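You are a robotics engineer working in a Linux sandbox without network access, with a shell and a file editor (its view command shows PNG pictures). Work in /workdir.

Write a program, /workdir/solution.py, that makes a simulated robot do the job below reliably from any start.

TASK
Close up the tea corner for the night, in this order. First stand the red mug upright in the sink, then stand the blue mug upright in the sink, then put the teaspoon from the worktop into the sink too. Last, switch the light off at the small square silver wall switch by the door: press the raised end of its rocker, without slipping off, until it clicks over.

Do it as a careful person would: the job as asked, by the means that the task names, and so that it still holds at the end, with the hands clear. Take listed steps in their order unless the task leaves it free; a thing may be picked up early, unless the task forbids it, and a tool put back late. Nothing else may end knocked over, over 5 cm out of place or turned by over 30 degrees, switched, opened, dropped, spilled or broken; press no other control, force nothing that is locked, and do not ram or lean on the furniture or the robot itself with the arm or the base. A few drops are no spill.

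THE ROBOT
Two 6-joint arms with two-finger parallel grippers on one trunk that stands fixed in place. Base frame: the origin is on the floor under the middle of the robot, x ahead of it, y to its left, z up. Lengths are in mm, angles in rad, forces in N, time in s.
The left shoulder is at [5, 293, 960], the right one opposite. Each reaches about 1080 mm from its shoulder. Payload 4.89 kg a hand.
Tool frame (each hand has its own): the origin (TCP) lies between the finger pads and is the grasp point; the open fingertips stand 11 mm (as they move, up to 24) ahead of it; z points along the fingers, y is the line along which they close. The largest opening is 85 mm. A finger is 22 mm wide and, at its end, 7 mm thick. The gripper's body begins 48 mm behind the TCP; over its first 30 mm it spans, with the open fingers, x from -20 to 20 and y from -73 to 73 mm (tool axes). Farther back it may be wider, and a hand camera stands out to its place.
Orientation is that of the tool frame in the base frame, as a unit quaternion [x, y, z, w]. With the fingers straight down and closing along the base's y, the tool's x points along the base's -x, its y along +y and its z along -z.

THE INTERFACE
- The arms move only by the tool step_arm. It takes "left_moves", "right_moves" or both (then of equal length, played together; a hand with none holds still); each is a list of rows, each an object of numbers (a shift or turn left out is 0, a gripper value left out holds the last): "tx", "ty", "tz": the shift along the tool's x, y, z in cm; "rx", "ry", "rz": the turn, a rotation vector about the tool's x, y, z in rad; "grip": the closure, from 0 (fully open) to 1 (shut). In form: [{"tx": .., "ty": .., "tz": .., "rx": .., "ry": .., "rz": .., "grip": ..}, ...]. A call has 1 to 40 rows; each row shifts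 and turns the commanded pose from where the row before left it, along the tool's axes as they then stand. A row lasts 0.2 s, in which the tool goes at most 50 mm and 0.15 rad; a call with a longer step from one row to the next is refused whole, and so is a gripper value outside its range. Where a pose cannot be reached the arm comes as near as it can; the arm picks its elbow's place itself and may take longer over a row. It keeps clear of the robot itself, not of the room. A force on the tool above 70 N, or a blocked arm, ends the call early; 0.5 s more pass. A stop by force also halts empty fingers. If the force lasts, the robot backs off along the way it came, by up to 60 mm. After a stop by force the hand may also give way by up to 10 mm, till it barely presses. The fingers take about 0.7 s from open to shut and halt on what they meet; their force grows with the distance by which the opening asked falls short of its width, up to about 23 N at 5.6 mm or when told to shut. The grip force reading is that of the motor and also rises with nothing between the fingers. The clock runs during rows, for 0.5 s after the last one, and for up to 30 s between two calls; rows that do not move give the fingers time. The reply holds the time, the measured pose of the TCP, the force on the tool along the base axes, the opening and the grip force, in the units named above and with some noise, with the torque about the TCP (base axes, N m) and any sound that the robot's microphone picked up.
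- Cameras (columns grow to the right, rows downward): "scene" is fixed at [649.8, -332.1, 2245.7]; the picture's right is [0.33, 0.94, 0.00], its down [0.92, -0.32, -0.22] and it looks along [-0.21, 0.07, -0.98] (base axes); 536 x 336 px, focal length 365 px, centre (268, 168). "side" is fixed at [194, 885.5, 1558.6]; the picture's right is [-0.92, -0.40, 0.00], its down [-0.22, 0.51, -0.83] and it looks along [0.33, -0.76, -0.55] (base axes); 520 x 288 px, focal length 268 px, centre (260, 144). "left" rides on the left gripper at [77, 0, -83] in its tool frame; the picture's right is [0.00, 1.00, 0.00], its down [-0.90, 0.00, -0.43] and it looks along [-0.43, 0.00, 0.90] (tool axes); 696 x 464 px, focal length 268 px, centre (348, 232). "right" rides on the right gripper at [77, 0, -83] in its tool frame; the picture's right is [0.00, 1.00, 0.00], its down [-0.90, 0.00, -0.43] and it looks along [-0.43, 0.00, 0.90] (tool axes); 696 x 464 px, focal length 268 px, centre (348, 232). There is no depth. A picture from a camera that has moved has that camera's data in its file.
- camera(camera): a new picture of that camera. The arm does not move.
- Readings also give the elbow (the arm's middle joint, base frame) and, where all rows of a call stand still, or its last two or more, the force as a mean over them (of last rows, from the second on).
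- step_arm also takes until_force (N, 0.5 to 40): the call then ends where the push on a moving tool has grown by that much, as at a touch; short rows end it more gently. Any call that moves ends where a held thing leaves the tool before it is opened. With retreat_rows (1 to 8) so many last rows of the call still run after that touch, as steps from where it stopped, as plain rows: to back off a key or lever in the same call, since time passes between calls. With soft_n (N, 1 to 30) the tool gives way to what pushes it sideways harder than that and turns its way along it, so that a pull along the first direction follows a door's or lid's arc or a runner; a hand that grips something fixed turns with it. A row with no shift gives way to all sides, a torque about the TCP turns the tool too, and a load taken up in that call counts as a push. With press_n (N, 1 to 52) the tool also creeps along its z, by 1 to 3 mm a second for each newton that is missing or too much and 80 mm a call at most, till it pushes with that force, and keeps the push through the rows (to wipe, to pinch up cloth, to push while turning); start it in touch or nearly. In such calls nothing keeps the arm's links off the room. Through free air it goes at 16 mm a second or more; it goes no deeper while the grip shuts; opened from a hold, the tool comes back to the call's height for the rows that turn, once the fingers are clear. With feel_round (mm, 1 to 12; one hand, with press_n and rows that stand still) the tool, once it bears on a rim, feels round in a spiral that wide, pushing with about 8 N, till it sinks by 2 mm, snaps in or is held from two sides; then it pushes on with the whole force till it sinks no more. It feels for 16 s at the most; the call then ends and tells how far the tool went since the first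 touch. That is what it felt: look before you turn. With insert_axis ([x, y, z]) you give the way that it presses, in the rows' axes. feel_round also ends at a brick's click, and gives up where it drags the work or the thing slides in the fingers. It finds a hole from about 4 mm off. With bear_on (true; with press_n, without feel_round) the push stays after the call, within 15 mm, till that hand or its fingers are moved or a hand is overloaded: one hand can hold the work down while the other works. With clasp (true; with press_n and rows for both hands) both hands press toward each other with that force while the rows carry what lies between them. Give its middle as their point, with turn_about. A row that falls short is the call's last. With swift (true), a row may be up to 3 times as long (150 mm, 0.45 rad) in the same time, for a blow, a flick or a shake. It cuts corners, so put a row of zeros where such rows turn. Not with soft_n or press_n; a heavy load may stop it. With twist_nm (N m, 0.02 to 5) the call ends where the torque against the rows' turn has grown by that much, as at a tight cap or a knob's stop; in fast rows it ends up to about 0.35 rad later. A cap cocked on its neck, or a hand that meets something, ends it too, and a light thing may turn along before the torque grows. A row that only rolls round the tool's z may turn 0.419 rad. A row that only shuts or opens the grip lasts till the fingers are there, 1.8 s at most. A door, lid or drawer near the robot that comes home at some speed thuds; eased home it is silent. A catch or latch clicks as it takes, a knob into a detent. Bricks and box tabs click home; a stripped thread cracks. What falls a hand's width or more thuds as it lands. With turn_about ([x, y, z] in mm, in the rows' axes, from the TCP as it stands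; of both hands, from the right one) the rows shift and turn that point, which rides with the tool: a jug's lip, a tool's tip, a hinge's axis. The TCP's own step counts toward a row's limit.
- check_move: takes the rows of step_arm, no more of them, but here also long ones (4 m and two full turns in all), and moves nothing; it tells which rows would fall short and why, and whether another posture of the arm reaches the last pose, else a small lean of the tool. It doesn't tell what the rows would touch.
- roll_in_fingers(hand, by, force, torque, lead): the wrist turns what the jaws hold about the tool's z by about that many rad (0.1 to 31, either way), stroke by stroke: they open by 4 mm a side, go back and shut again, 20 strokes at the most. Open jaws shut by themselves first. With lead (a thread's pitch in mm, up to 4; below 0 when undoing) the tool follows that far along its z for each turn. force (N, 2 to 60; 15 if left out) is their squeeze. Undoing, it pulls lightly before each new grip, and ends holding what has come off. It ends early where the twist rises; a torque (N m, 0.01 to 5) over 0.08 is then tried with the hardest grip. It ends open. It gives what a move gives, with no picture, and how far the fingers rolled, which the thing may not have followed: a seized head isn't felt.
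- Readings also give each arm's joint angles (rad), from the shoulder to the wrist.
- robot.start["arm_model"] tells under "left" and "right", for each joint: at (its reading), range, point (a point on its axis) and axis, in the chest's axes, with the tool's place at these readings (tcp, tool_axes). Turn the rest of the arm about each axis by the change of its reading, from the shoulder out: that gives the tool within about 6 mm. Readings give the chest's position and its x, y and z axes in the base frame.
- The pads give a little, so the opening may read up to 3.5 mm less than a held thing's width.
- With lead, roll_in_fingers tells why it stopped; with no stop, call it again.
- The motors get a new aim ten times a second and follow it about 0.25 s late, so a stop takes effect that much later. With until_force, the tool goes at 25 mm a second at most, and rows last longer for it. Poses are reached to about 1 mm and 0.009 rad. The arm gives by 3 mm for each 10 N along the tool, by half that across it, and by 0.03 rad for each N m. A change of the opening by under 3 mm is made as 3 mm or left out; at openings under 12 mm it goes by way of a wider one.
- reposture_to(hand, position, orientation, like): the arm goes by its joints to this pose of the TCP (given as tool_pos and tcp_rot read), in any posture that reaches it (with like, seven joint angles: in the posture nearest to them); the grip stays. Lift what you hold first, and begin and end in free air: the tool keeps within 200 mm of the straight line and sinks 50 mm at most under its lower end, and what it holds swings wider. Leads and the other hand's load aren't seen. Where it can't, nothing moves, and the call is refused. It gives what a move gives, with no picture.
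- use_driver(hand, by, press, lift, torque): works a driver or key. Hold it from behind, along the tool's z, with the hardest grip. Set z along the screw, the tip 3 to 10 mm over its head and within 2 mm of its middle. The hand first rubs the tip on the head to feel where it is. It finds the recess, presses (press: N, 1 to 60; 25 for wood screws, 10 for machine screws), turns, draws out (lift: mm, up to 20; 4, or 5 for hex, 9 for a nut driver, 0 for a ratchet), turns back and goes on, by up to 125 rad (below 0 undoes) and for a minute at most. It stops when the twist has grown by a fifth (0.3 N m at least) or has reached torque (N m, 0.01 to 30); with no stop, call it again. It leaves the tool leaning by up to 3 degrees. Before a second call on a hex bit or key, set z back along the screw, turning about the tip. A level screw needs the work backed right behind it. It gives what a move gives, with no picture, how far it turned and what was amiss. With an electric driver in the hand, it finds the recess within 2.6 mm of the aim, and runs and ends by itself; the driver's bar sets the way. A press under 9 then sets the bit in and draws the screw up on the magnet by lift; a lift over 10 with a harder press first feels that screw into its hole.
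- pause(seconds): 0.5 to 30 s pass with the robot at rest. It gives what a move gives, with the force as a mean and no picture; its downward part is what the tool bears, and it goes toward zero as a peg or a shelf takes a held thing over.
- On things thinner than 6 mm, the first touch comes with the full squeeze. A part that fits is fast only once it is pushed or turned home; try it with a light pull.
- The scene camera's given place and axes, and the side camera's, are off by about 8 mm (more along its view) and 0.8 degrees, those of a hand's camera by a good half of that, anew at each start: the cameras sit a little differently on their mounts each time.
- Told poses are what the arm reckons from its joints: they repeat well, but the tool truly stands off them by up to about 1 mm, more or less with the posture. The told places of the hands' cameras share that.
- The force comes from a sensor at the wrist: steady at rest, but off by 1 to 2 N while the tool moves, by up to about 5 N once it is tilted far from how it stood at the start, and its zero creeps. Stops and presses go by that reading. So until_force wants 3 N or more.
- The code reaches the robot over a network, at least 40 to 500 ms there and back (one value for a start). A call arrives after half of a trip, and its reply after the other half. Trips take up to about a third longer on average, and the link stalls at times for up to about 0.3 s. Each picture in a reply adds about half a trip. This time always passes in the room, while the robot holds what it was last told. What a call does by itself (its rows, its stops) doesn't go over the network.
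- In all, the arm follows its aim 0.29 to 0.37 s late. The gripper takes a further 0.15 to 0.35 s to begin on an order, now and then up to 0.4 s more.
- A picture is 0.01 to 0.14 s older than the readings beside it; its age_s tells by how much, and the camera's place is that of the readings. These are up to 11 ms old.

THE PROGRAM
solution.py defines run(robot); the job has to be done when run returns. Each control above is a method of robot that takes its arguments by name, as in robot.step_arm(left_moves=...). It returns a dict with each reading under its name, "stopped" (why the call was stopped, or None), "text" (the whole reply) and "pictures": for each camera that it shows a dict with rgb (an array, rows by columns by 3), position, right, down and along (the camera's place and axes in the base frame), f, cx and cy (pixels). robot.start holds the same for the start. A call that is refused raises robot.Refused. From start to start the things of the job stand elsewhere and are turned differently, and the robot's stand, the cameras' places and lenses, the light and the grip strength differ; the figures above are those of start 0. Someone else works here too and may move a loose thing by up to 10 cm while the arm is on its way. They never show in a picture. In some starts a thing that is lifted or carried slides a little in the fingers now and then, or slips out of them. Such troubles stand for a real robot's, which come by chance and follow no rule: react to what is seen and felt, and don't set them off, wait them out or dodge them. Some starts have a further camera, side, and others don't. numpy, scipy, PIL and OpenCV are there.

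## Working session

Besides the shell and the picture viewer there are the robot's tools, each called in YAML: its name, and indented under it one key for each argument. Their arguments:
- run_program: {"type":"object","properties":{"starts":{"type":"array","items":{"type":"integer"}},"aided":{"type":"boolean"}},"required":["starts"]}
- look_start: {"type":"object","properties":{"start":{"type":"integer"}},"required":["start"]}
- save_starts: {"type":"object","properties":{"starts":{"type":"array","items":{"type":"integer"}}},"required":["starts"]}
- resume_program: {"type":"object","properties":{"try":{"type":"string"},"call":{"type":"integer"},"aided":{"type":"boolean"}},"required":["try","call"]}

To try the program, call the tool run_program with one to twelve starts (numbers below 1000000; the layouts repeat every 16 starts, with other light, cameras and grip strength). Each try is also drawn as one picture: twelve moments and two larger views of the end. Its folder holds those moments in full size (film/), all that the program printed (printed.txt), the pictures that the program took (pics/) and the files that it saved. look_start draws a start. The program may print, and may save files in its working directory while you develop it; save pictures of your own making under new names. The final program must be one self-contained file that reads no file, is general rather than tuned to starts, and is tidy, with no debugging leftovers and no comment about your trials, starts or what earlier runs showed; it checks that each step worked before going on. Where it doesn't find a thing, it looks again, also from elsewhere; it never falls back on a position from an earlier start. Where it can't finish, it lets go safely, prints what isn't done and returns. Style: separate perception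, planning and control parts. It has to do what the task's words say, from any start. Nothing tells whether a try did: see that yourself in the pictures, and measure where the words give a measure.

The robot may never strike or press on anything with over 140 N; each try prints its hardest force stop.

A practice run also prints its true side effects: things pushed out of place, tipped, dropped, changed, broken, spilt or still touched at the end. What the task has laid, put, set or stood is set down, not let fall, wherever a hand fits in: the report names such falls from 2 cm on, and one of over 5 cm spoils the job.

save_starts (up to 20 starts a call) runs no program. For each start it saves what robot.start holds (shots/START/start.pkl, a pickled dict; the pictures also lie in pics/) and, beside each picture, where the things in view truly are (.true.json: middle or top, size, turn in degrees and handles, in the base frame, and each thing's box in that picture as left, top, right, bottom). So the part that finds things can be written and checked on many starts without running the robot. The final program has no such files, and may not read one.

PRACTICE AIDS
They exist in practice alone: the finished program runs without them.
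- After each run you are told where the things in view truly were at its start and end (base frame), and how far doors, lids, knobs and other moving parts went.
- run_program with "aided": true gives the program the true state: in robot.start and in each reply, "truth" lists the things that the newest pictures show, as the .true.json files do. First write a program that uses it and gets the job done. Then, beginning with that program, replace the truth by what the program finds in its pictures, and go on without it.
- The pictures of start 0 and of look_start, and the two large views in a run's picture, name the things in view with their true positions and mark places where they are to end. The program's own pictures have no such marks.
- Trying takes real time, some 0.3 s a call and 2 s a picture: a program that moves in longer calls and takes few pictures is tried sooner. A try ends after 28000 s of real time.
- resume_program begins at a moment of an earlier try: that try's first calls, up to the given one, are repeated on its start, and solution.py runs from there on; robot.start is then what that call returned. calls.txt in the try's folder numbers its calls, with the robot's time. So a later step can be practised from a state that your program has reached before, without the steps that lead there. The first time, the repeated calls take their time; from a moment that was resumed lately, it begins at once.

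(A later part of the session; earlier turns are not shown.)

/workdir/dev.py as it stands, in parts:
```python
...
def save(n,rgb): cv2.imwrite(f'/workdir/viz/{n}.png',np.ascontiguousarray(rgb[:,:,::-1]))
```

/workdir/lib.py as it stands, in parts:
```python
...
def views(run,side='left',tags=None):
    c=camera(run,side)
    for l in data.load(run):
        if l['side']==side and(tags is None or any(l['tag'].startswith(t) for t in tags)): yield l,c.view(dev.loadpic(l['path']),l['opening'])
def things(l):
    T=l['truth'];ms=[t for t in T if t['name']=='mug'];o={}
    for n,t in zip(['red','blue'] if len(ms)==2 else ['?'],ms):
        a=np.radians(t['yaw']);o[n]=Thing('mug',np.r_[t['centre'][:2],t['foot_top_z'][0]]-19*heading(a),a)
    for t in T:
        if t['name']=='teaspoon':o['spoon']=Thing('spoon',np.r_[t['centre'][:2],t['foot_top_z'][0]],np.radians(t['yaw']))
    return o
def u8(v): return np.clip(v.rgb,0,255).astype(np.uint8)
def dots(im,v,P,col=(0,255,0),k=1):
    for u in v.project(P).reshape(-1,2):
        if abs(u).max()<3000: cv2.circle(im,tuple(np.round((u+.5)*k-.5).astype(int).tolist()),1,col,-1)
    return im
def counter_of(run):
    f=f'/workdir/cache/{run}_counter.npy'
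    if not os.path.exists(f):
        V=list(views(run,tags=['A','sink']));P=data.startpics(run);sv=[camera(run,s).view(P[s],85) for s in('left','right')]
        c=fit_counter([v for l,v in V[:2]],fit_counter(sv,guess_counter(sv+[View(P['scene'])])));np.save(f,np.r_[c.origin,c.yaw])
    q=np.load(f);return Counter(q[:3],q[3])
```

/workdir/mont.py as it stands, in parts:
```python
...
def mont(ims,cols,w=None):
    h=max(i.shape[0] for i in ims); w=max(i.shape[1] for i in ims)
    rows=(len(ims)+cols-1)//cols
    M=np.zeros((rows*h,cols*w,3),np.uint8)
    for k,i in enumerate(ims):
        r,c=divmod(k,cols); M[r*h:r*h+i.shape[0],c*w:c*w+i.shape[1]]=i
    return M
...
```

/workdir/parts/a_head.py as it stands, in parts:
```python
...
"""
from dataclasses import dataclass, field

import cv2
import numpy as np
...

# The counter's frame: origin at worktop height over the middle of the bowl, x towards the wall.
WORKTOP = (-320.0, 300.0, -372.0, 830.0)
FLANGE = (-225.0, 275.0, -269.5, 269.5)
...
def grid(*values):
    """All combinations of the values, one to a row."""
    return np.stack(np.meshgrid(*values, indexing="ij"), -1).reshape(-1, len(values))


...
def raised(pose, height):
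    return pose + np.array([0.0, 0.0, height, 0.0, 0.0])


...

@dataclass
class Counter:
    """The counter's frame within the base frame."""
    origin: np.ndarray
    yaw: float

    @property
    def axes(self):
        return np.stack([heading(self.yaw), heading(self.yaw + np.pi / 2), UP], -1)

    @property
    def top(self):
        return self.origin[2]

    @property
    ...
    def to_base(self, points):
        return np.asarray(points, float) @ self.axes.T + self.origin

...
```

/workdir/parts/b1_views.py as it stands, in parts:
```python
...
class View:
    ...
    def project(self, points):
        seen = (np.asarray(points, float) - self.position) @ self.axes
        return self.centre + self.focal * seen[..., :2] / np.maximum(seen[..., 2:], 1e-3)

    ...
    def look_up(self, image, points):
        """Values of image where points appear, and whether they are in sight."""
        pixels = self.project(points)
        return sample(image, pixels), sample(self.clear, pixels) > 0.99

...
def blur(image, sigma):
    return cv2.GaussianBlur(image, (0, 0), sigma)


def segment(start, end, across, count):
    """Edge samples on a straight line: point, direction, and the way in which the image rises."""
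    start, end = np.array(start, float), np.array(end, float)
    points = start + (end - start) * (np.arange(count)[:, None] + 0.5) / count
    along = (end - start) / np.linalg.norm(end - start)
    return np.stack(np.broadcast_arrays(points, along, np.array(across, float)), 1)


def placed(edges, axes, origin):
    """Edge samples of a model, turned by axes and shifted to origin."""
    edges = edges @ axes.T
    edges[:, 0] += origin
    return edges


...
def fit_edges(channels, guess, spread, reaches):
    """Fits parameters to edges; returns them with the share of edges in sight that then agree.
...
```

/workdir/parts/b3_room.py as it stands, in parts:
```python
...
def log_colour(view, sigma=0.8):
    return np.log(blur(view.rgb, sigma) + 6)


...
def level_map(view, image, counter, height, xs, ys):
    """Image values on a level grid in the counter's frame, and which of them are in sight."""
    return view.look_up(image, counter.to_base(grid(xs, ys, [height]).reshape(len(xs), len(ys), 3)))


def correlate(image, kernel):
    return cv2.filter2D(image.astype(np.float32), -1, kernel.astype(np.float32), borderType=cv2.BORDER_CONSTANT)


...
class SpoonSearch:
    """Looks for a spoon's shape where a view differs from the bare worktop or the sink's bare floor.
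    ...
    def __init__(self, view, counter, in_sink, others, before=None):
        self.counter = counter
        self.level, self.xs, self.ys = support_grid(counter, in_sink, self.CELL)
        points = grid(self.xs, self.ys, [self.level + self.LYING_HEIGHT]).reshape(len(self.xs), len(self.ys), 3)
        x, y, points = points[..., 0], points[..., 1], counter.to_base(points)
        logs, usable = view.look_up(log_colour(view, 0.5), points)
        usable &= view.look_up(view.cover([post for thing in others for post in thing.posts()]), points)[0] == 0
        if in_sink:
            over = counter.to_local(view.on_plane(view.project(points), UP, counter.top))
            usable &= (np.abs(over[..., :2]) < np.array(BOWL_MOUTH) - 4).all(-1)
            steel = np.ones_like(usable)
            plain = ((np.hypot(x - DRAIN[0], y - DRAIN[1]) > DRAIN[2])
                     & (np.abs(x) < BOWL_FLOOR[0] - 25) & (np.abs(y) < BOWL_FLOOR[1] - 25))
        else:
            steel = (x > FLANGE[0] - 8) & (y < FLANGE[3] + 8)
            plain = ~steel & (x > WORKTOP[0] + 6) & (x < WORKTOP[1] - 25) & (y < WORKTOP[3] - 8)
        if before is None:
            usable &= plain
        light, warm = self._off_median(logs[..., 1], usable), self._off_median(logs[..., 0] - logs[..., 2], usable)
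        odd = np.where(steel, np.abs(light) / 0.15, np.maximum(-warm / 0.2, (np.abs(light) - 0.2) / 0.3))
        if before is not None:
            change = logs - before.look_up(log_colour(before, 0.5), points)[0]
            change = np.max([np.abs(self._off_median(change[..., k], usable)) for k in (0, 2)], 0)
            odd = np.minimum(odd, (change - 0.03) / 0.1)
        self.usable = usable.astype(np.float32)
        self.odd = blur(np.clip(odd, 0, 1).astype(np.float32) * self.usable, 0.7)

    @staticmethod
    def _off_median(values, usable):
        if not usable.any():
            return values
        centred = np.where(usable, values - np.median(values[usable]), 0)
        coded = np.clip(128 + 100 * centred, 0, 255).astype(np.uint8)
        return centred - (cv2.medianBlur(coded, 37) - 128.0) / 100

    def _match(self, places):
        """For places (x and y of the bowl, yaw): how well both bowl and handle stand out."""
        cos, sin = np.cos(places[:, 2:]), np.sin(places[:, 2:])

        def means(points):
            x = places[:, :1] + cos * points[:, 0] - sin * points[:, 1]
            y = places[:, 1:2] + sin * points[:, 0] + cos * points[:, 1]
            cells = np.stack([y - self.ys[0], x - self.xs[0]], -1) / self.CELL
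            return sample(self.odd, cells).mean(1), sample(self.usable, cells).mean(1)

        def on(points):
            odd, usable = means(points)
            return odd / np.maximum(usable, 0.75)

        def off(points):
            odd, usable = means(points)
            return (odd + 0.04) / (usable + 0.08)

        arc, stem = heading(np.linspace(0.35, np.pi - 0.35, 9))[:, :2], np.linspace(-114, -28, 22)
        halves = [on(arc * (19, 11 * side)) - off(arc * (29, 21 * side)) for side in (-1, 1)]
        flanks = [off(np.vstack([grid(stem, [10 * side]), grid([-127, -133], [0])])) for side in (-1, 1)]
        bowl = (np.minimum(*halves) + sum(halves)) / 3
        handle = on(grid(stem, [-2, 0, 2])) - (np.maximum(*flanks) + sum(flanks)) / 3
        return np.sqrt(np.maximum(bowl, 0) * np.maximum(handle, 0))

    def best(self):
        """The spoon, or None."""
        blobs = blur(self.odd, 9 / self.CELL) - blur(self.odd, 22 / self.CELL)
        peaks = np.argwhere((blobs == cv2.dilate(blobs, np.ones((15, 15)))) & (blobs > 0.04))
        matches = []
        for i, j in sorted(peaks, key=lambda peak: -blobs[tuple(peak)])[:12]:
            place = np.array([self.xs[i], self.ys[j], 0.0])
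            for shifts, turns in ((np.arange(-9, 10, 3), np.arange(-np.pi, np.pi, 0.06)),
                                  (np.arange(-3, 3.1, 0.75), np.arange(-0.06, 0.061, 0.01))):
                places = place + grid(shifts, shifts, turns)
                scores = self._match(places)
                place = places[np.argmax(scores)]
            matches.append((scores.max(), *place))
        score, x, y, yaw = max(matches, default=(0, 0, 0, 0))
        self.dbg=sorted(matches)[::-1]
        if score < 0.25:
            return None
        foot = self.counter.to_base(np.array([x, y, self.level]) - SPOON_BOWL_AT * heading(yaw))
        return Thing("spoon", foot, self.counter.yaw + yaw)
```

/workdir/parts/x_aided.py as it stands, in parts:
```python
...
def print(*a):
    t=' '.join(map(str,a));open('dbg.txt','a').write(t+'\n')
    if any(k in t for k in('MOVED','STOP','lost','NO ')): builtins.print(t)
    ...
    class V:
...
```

```bash
cd /workdir; cat > t.py <<'E'
from lib import *
ims=[]
for run in['005_start1','007_start9','006_start12','007_start14']:
  c=counter_of(run);V=list(views(run,tags=['sink']));l,v=V[-1];T=things(l);o=[T['red'],T['blue']]
  S=SpoonSearch(v,c,True,o);S2=SpoonSearch(v,c,True,o,V[-2][1])
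  ims+=[np.clip(1.5*level_map(w,w.rgb,c,-162,S.xs,S.ys)[0],0,255).astype(np.uint8) for w in(V[-2][1],v)]+[np.dstack([s.odd*255,s.odd*255,s.odd*255+80*(1-s.usable)]).clip(0,255).astype(np.uint8) for s in(S,S2)]
dev.save('m',dev.mont(ims,4))
E
python t.py
```

```text
(no output)
```

View /workdir/viz/m.png

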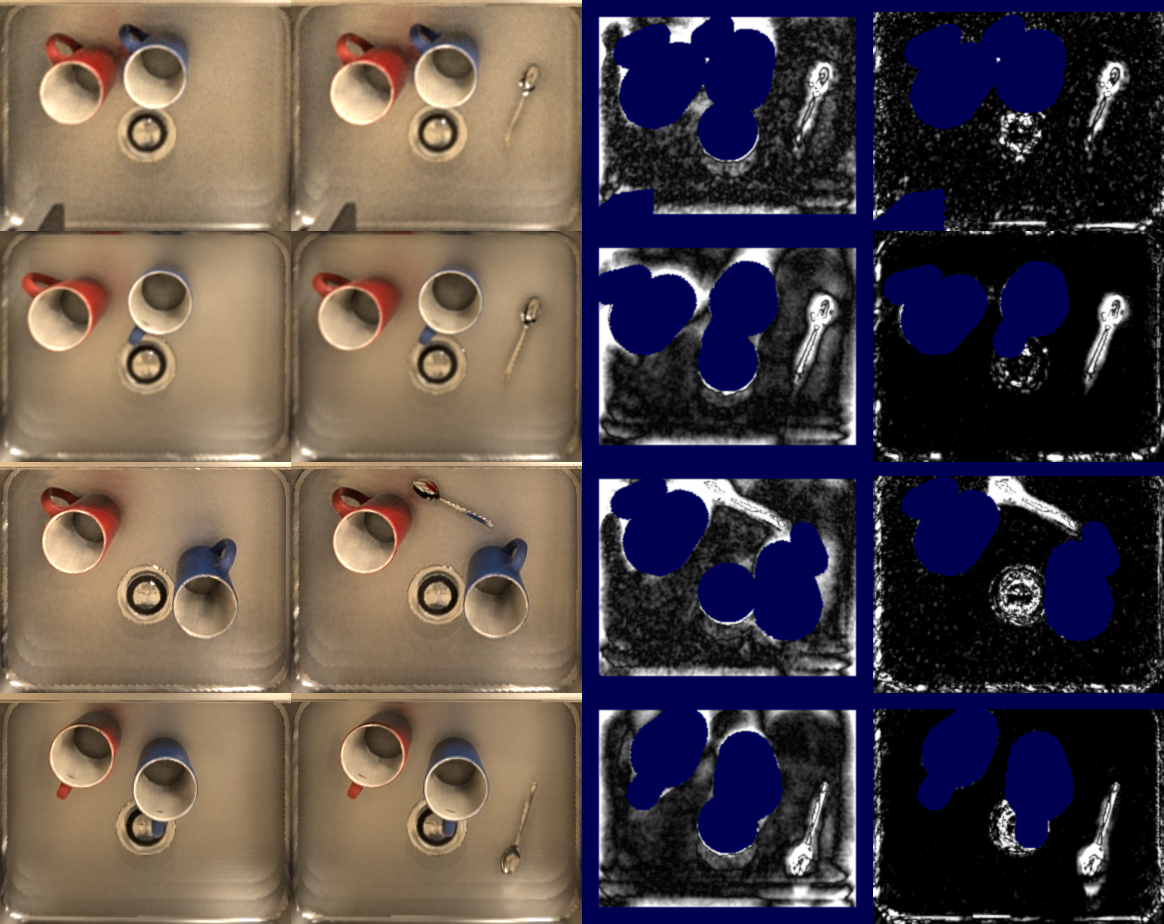

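```bash
cd /workdir; python - <<'E'
s=open('/workdir/parts/b3_room.py').read()
a=s.index('        light, warm = self._off');b=s.index('        self.usable = usable')
s=s[:a]+'''        odd = self._oddness(logs, usable, steel)
        if before is not None:
            earlier = self._oddness(before.look_up(log_colour(before, 0.5), points)[0], usable, steel)
            odd = odd - cv2.dilate(np.maximum(earlier, 0), np.ones((3, 3)))
'''+s[b:]
a=s.index('    @staticmethod\n    def _off_median');b=s.index('    def _match')
s=s[:a]+'''    @staticmethod
    def _oddness(logs, usable, steel):
        """About 1 on chrome, which is greyer, darker or lighter than wood and busier than matt steel."""
        def off_median(values):
            coded = np.clip(128 + 100 * usable * (values - np.median(values[usable])), 0, 255).astype(np.uint8)
            return (coded.astype(np.float32) - cv2.medianBlur(coded, 37)) / 100

        if not usable.any():
            return np.zeros(usable.shape, np.float32)
        light = logs.mean(-1)
        busy = blur(np.abs(light - blur(light, 1.6)), 1.0)
        on_steel = (busy - 1.5 * np.median(busy[usable])) / 0.035
        on_wood = np.maximum(-off_median(logs[..., 0] - logs[..., 2]) / 0.2, (np.abs(off_median(light)) - 0.2) / 0.3)
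        return np.where(steel, on_steel, on_wood).astype(np.float32)

'''+s[b:]
open('/workdir/parts/b3_room.py','w').write(s)
E
python t.py; python tspoon.py 2>&1 | tail -30 & python tspoon.py 1 > /tmp/o2 2>&1; wait; tail -22 /tmp/o2
```

```text
MISS 006_start3/pics/067_left.png hover spoon 0.60 [[   0.34 -272.    357.75   -1.72]] [-271.08  326.85] -1.68
MISS 006_start12/pics/014_left.png hover red 0.80 [[   0.28 -119.    810.75   -0.11]] [-211.2   689.47] 2.72
MISS 007_start10/pics/071_left.png at spoon 0.30 [[  0.18 -88.25 430.5   -0.  ]] [-27.87 426.01] -0.02
B 19 min [-5.62 -2.11 -4.33  0.61  0.27] max [4.86 2.22 4.3  0.9  0.43]
A 16 min [-8.2  -1.97 -3.76  0.68  0.28] max [3.38 1.33 3.44 0.87 0.39]
high spoon 21 min [-4.37 -1.89 -1.64  0.75  0.28] max [5.17 1.64 2.52 0.89 0.41]
hover spoon 20 min [-3.31 -1.6  -1.21  0.69  0.23] max [4.48 1.45 1.95 0.86 0.42]
at spoon 19 min [-6.26 -1.7  -1.21  0.44  0.2 ] max [4.89 1.97 2.59 0.71 0.35]
sink 19 min [-3.49 -2.32 -1.51  0.62  0.18] max [4.1  3.28 2.44 0.9  0.35]
high red 14 min [-8.23 -3.56 -3.35  0.28  0.32] max [3.36 2.05 3.16 0.86 0.39]
hover red 8 min [-6.58 -3.37 -9.9   0.34  0.32] max [3.03 1.44 4.16 0.84 0.37]
high blue 3 min [-3.99 -5.11  0.64  0.6   0.32] max [4.02 0.81 3.44 0.69 0.37]
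hover blue 2 min [-3.07 -3.74  2.92  0.38  0.34] max [-2.2   0.45  5.15  0.56  0.38]
0.35 007_start10/pics/067_left.png hover spoon [-283.  458.]
0.34 007_start28/pics/014_left.png hover red [-92. 811.]
0.31 006_start7/pics/070_left.png at spoon [-240.  575.]
0.30 006_start5/pics/014_left.png hover red [  4. 811.]
0.30 007_start28/pics/073_left.png hover spoon [-264.  711.]
0.30 006_start7/pics/066_left.png hover spoon [-303.  667.]
0.30 007_start15/pics/067_left.png hover spoon [-222.  511.]
0.30 007_start28/pics/078_left.png at spoon [-239.  704.]
0.30 007_start28/pics/019_left.png hover red [-47. 811.]
0.29 007_start13/pics/014_left.png hover red [ 14. 811.]
0.29 006_start12/pics/067_left.png hover spoon [-275.  713.]
0.29 007_start0/pics/066_left.png hover spoon [-303.  523.]

sink 19 min [-3.49 -2.32 -1.51  0.61  0.2 ] max [4.72 3.28 2.44 0.91 0.4 ]
0.27 007_start20/pics/067_left.png sink [ 162. -159.]
0.21 006_start5/pics/009_left.png sink [134. 180.]
0.21 006_start4/pics/091_left.png sink [ 153. -161.]
0.17 006_start4/pics/009_left.png sink [134. 180.]
0.17 006_start7/pics/035_left.png sink [-164. -146.]
0.16 007_start13/pics/036_left.png sink [-163.  -49.]
0.16 006_start5/pics/090_left.png sink [162.  36.]
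0.16 007_start6/pics/009_left.png sink [134. 179.]
0.16 006_start5/pics/035_left.png sink [ 162. -102.]
0.16 006_start7/pics/009_left.png sink [ 78. -17.]
0.15 007_start14/pics/067_left.png sink [ 162. -133.]
0.14 006_start2/pics/009_left.png sink [79. 14.]
```

View /workdir/viz/m.png

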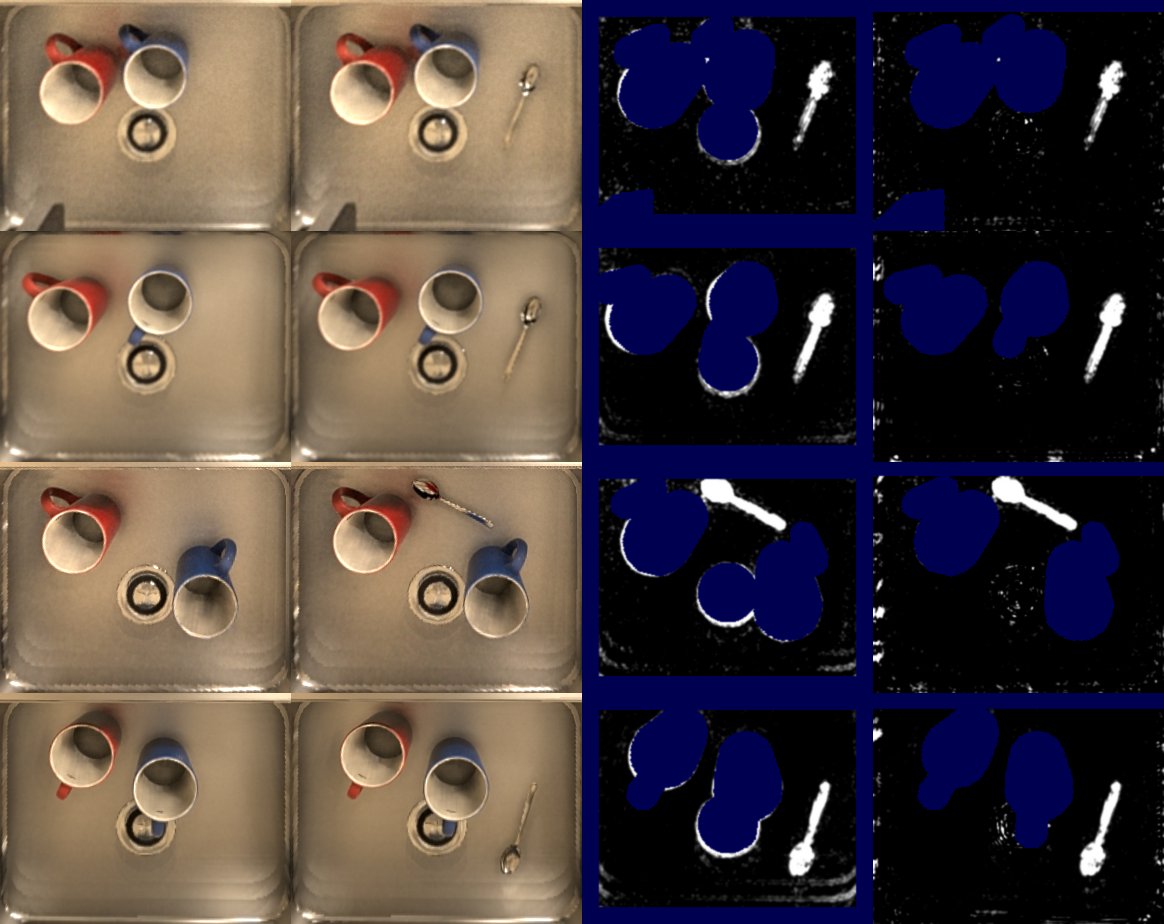

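```bash
cd /workdir; sed -i 's/if score < 0.25:/if score < 0.42:/' parts/b3_room.py
cat > t.py <<'E'
from lib import *
V=list(views('007_start9','right'))
dev.save('m',dev.mont([u8(v) for l,v in V[1:]],2))
E
python t.py
```

```text
(no output)
```

View /workdir/viz/m.png

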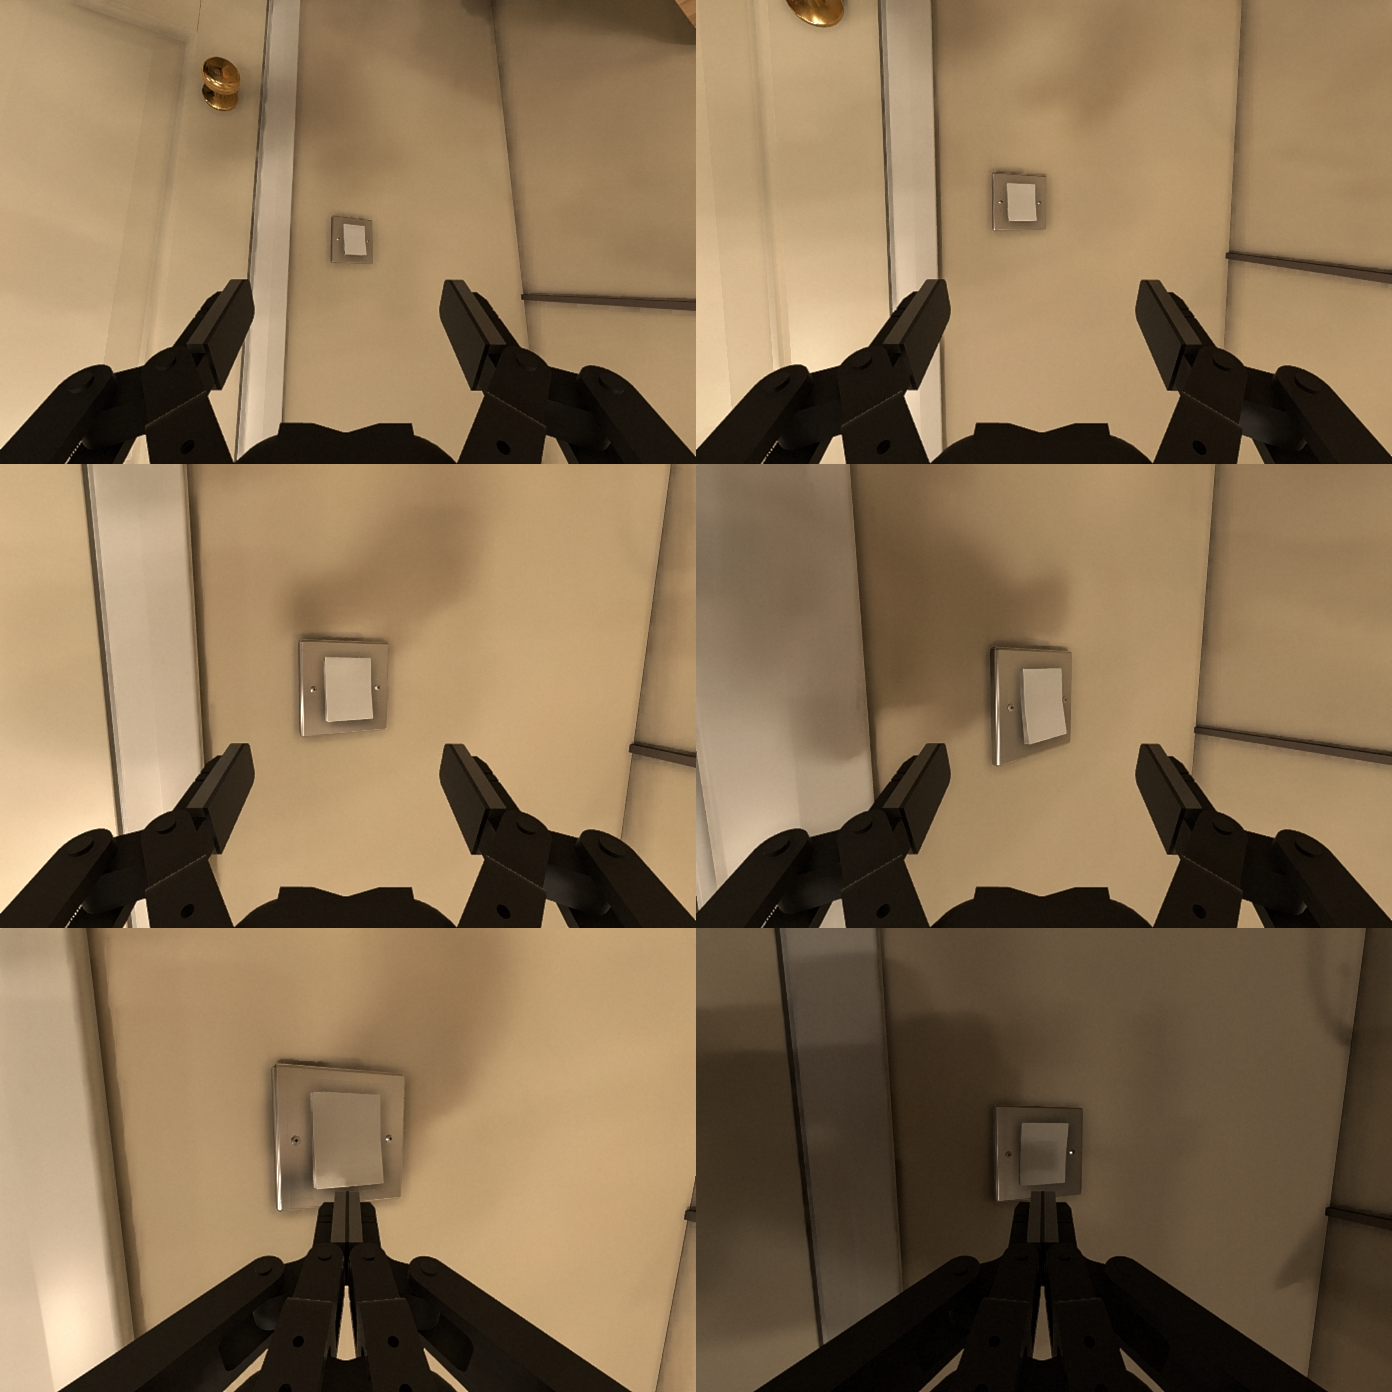

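```bash
cd /workdir; cat > parts/b4_switch.py <<'E'


# ======================================================================================
# Perception: the light switch
# ======================================================================================

def guess_switch(views, counter):
    """Rough middle of the rocker on the wall to the right: light on a darker plate in all views."""
    cell = 4.0
    xs, zs, span = np.arange(-620, 320, cell), np.arange(0, 700, cell), np.arange(-16, 17) * cell
    x, z = np.abs(np.meshgrid(span, span, indexing="ij"))
    rocker = (x < ROCKER[0] - 3) & (z < ROCKER[1] - 3)
    plate = [(np.maximum(x, z) < PLATE - 3) & beyond for beyond in (x > ROCKER[0] + 3, z > ROCKER[1] + 3)]
    wall = np.maximum(x, z) > PLATE + 8
    images = [log_colour(view) for view in views]
    best, best_score = None, 0.06
    for y in np.arange(-1000, -550, 10.0):
        points = counter.to_base(grid(xs, [y], zs).reshape(len(xs), len(zs), 3))
        scores = []
        for view, image in zip(views, images):
            logs, in_sight = view.look_up(image, points)

            def mean(values, region):
                return correlate(values, region / region.sum())

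            blue, warm = logs[..., 2], logs[..., 0] - logs[..., 2]
            lighter = mean(blue, rocker) - np.maximum(*(mean(blue, part) for part in plate))
            greyer = mean(warm, wall) - mean(warm, rocker)
            scores.append(np.where(mean(in_sight, wall | rocker) > 0.99, np.minimum(lighter, 2.5 * greyer), 0))
        scores = np.sort(scores, 0)[-2]
        if scores.max() > best_score:
            best, best_score = points.reshape(-1, 3)[np.argmax(scores)], scores.max()
    global DBG;DBG=best_score
    return best


def fit_switch(views, counter, rough):
    """The switch from its rocker's outline, or None if the views don't agree on it."""
    def model(values):
        switch = Switch(values[:3], values[3], counter)
        return placed(rocker_outline(), switch.axes, switch.middle)

    channels = [(view, log_colour(view, 0.7)[..., 2].copy(), model, 0.04) for view in views]
    values, agreement = fit_edges(channels, np.r_[rough, 0.0], (10, 15, 10, 0.15), (7, 4, 3, 2.5))
    global DBG;DBG=agreement
    return Switch(values[:3], values[3], counter) if agreement > 0.6 else None


def rocker_outline():
    """Edge samples of the rocker's face, which is dished: its ends stand out from its middle."""
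    (width, height), dish = ROCKER, ROCKER_DISH
    edges = []
    for end in (-1, 1):
        edges.append(segment((3 - width, dish, end * height), (width - 3, dish, end * height), (0, 0, -end), 8))
        edges += [segment((side * width, 0, 0), (side * width, dish, end * height), (-side, 0, 0), 6) for side in (-1, 1)]
    return np.vstack(edges)


def brightness(view):
    return float(np.median(view.rgb.mean(2)[view.clear > 0]))
E
python - <<'E'
s=open('/workdir/parts/a_head.py').read()
s=s.replace('''
# The counter's frame: origin''','''PLATE, ROCKER, ROCKER_DISH = 43.0, (20.0, 27.0), 2.0   # the switch; sizes from its middle

# The counter's frame: origin''')
s+='''

@dataclass
class Switch:
    """The middle of the rocker's face, and its tilt: above zero when the upper end is raised."""
    middle: np.ndarray
    tilt: float
    counter: Counter

    @property
    def axes(self):
        """Across the rocker, out of its face, and up along it."""
        return self.counter.axes @ Rotation.from_rotvec((-self.tilt, 0, 0)).as_matrix()
'''
open('/workdir/parts/a_head.py','w').write(s)
E
cat > t.py <<'E'
from lib import *
import lib
ch=[];np.set_printoptions(precision=1)
for run in data.RUNS:
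  c=counter_of(run);V=list(views(run,'right',['far','near','after']));sw=[np.array(t['centre']) for l,v in V for t in l['truth'] if 'light' in t['name']][0];V=[v for l,v in V]
  t=time.time();g=guess_switch(V[:2],c);d=lib.DBG;t=time.time()-t
  a=fit_switch(V[:2],c,g);da=lib.DBG;b=fit_switch(V[:4],c,a.middle);db=lib.DBG
  print(run[4:],g-sw,'%.2f'%d,a.middle-sw,'%.1f %.2f'%(57*a.tilt,da),b.middle-sw,'%.1f %.2f'%(57*b.tilt,db),'t %.1f'%t,'%.2f'%(brightness(V[4])/brightness(V[2])))
  def model(q,b=b,c=c):
    lib.ROCKER=q[:2];lib.ROCKER_DISH=q[2];return placed(rocker_outline(),b.axes,b.middle+[0,q[3],0])
  ch+=[(v,log_colour(v,.7)[...,2].copy(),model,.04) for v in V[2:4]]
print(fit_edges(ch,[20,27,2,0],[3,3,3,3],(4,3)))
E
python t.py
```

```text
start1 [  2.1 -10.4  -3.2] 0.43 [-7.1 10.8  2.5] 1.0 0.85 [-3.8  4.4  0.2] 6.4 0.68 t 1.4 0.51
start2 [  5.2 -31.5  -1.6] 0.43 [-5.7 15.2  0.9] 1.7 0.70 [-4.8  5.5 -0.8] 6.3 0.68 t 1.4 0.44
start3 [ 11.6 -39.6  -1.7] 0.42 [-3.3 10.   1.3] -1.0 0.81 [-3.   3.7 -0.7] 5.9 0.65 t 1.6 0.49Traceback (most recent call last):
  File "/workdir/t.py", line 8, in <module>
    print(run[4:],g-sw,'%.2f'%d,a.middle-sw,'%.1f %.2f'%(57*a.tilt,da),b.middle-sw,'%.1f %.2f'%(57*b.tilt,db),'t %.1f'%t,'%.2f'%(brightness(V[4])/brightness(V[2])))
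                                                                       ^^^^^^^^
AttributeError: 'NoneType' object has no attribute 'middle'
```

```bash
cd /workdir
cat > t.py <<'E'
from lib import *
import lib
ims=[]
for run in ['005_start1','006_start4','007_start9']:
  c=counter_of(run);V=list(views(run,'right',['far','near','after']));sw=[np.array(t['centre']) for l,v in V for t in l['truth'] if 'light' in t['name']][0];V=[v for l,v in V]
  s=Switch(sw+[0,5,0],.12,c)
  for v in V[1:5]:
    u=v.project(sw).round().astype(int);k=4;im=cv2.resize((255*(v.rgb/v.rgb.max())**.7).astype(np.uint8),None,fx=k,fy=k,interpolation=cv2.INTER_CUBIC)
    dots(im,v,placed(rocker_outline(),s.axes,s.middle)[:,0],(255,0,0),k)
    ims.append(im[k*(u[1]-52):k*(u[1]+52),k*(u[0]-42):k*(u[0]+42)])
dev.save('m',dev.mont(ims,4))
E
python t.py
```

```text
(no output)
```

View /workdir/viz/m.png

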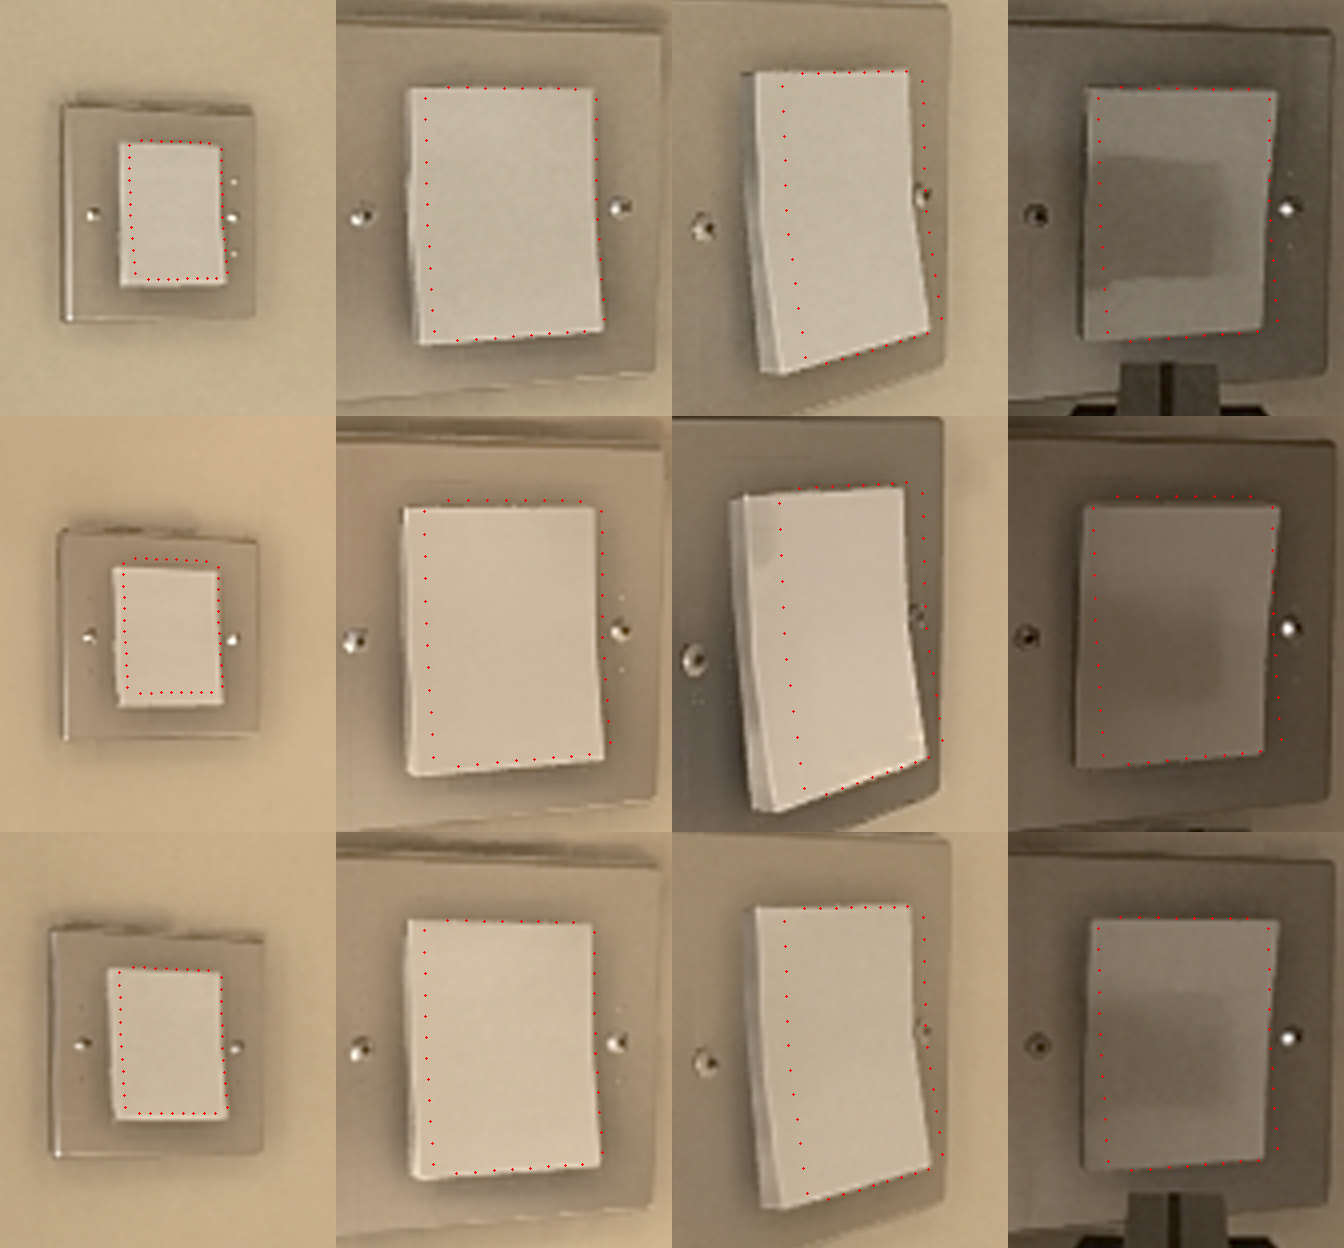

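```bash
cd /workdir; python - <<'E'
s=open('/workdir/parts/b4_switch.py').read()
a=s.index('def fit_switch');b=s.index('def brightness')
s=s[:a]+'''def rocker_outline(near):
    """Edge samples round the dished rocker, in its frame; on the near side its flank shows too."""
    width, height, dish, flank = ROCKER
    edges = []
    for end in (-1, 1):
        edges.append(segment((3 - width, dish, end * height), (width - 3, dish, end * height), (0, 0, -end), 8))
        for side in (-1, 1):
            back = -flank * (side == near)
            edges.append(segment((side * width, back, 0), (side * width, back + dish, end * height), (-side, 0, 0), 6))
    return np.vstack(edges)


def fit_switch(views, counter, rough):
    """The switch from its rocker's outline, or None if the views don't agree on it."""
    def model(outline, values):
        return placed(outline, Switch(values[:3], values[3], counter).axes, values[:3])

    outlines = [rocker_outline(np.sign((view.position - rough) @ counter.axes[:, 0])) for view in views]
    channels = [(view, log_colour(view, 0.7)[..., 2].copy(), partial(model, outline), 0.04)
                for view, outline in zip(views, outlines)]
    values, agreement = fit_edges(channels, np.r_[rough, 0.0], (15, 30, 10, 0.15), (7, 4, 3, 2.5))
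    global DBG;DBG=agreement
    return Switch(values[:3], values[3], counter) if agreement > 0.6 else None


'''+s[b:]
open('/workdir/parts/b4_switch.py','w').write(s)
s=open('/workdir/parts/a_head.py').read()
s=s.replace('PLATE, ROCKER, ROCKER_DISH = 43.0, (20.0, 27.0), 2.0   # the switch; sizes from its middle','PLATE = 43.0                      # half the side of the switch\'s plate\nROCKER = (21.5, 27.0, 2.0, 4.0)   # half width, half height, how far its ends stand out, its thickness')
s=s.replace('from dataclasses import dataclass, field\n','from dataclasses import dataclass, field\nfrom functools import partial\n')
open('/workdir/parts/a_head.py','w').write(s)
E
cat > t.py <<'E'
from lib import *
import lib
np.set_printoptions(precision=1);D=[]
for run in data.RUNS:
  c=counter_of(run);V=list(views(run,'right',['far','near','after']));sw=[np.array(t['centre']) for l,v in V for t in l['truth'] if 'light' in t['name']][0];V=[v for l,v in V];D.append((run,c,V,sw))
ch=[]
for run,c,V,sw in D:
  def model(q,sw=sw,c=c):
    lib.ROCKER=q[:4];return placed(rocker_outline(-1),Switch(sw,.122,Counter(sw,0.)).axes,sw+[0,q[4],0])
  ch+=[(v,log_colour(v,.7)[...,2].copy(),model,.04) for v in V[2:4]]
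q,a=fit_edges(ch,[21.5,27,2,4,1],[3,3,3,3,3],(7,4,3));print(q,a);lib.ROCKER=q[:4]
for run,c,V,sw in D:
  t=time.time();g=guess_switch(V[:2],c);d=lib.DBG;t=time.time()-t
  a=fit_switch(V[:2],c,g);da=lib.DBG;b=fit_switch(V[:4],c,a.middle);db=lib.DBG;e=fit_switch(V[4:],c,b.middle);de=lib.DBG
  print(run[9:],g-sw,'%.2f'%d,a.middle-sw,'%.1f %.2f'%(57*a.tilt,da),b.middle-sw,'%.1f %.2f'%(57*b.tilt,db),'after %.1f %.2f'%(57*e.tilt if e else 99,de),'%.2f'%(brightness(V[4])/brightness(V[2])))
E
python t.py
```

```text
[21.2 28.   0.8  6.4  1.7] 0.875
1 [  2.1 -10.4   0.8] 0.43 [-0.6  3.8  1.8] 5.2 1.00 [0.6 0.9 0.8] 6.2 0.97 after -5.7 1.00 0.51
2 [  9.2 -41.5  -5.6] 0.43 [-2.7  7.5 -0.1] 4.0 1.00 [-1.4  3.6 -0.2] 4.1 0.94 after -4.8 1.00 0.44
3 [ 15.6 -59.6  -5.7] 0.42 [-0.4  4.8  0.6] 4.2 1.00 [ 0.7  0.8 -0.2] 5.6 0.98 after -5.8 1.00 0.49
4 [ -0.9 -10.    6.5] 0.43 [-0.3  3.   4.7] 5.4 1.00 [0.2 0.3 2.3] 6.6 0.95 after -5.5 1.00 0.41
5 [ 2.2 -8.8  1.8] 0.43 [0.7 3.2 1.5] 4.7 1.00 [0.8 0.9 0.8] 6.1 0.99 after -6.5 1.00 0.52
12 [  2.  -10.4   6.7] 0.43 [ 1.1 -0.2  4.8] 4.0 1.00 [-0.1  1.4  2.8] 6.2 0.97 after -6.5 1.00 0.54
7 [  4.1 -10.9  -1.4] 0.43 [0.7 2.2 1.6] 6.5 1.00 [0.8 0.6 0.5] 6.6 0.93 after -5.4 1.00 0.51
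0 [-4.2  0.3  2.2] 0.42 [-0.8  3.7  1.4] 5.1 1.00 [0.1 1.1 0.9] 5.7 0.98 after -5.4 1.00 0.51
6 [-0.2 -8.6  2.6] 0.42 [0.5 1.  2.6] 5.7 1.00 [0.5 1.2 1.3] 6.0 1.00 after -5.6 1.00 0.49
8 [ 10.8 -28.5   2. ] 0.42 [-0.7  1.5  1.9] 5.8 1.00 [0.  0.5 1.2] 6.0 0.98 after -6.0 1.00 0.51
9 [-9.5 18.8  2.8] 0.42 [-1.3  5.4  1.8] 5.8 1.00 [0.3 1.3 0.9] 5.7 0.98 after -6.4 1.00 0.47
10 [-2.7 -0.6  2.5] 0.42 [ 0.3 -0.7  2.9] 5.6 1.00 [-0.1 -0.1  1.6] 6.2 0.99 after -6.3 1.00 0.50
11 [-3.4  0.2  2.2] 0.42 [-0.3  7.5  1.1] 5.6 1.00 [1.2 2.6 0.2] 5.6 0.97 after -5.2 1.00 0.55
13 [-5.8 10.7  2. ] 0.42 [0.  3.9 0.2] 5.2 1.00 [ 0.4  2.3 -0.2] 6.1 0.98 after -6.1 1.00 0.55
14 [-2.6  0.1  3.3] 0.42 [-0.9  5.6  2.1] 5.1 1.00 [0.9 1.2 0.9] 5.9 0.99 after -5.8 1.00 0.48
15 [  7.4 -21.2  -2.2] 0.43 [-0.3  2.8  1.8] 4.6 1.00 [0.3 1.2 0.7] 6.1 1.00 after -5.6 1.00 0.48
17 [-5.  -0.6  0.7] 0.44 [-1.9  4.   1.2] 6.2 1.00 [-0.7  1.5  0.3] 6.4 0.96 after -5.4 1.00 0.54
20 [-3.7  1.9  2.7] 0.41 [-0.2  2.9  2. ] 4.8 1.00 [0.4 1.  0.9] 5.9 0.98 after -6.3 1.00 0.49
28 [-2.   0.3  2.6] 0.43 [-0.6  5.9  2.8] 5.8 1.00 [0.4 2.6 1.5] 6.3 0.97 after -6.3 1.00 0.51
```

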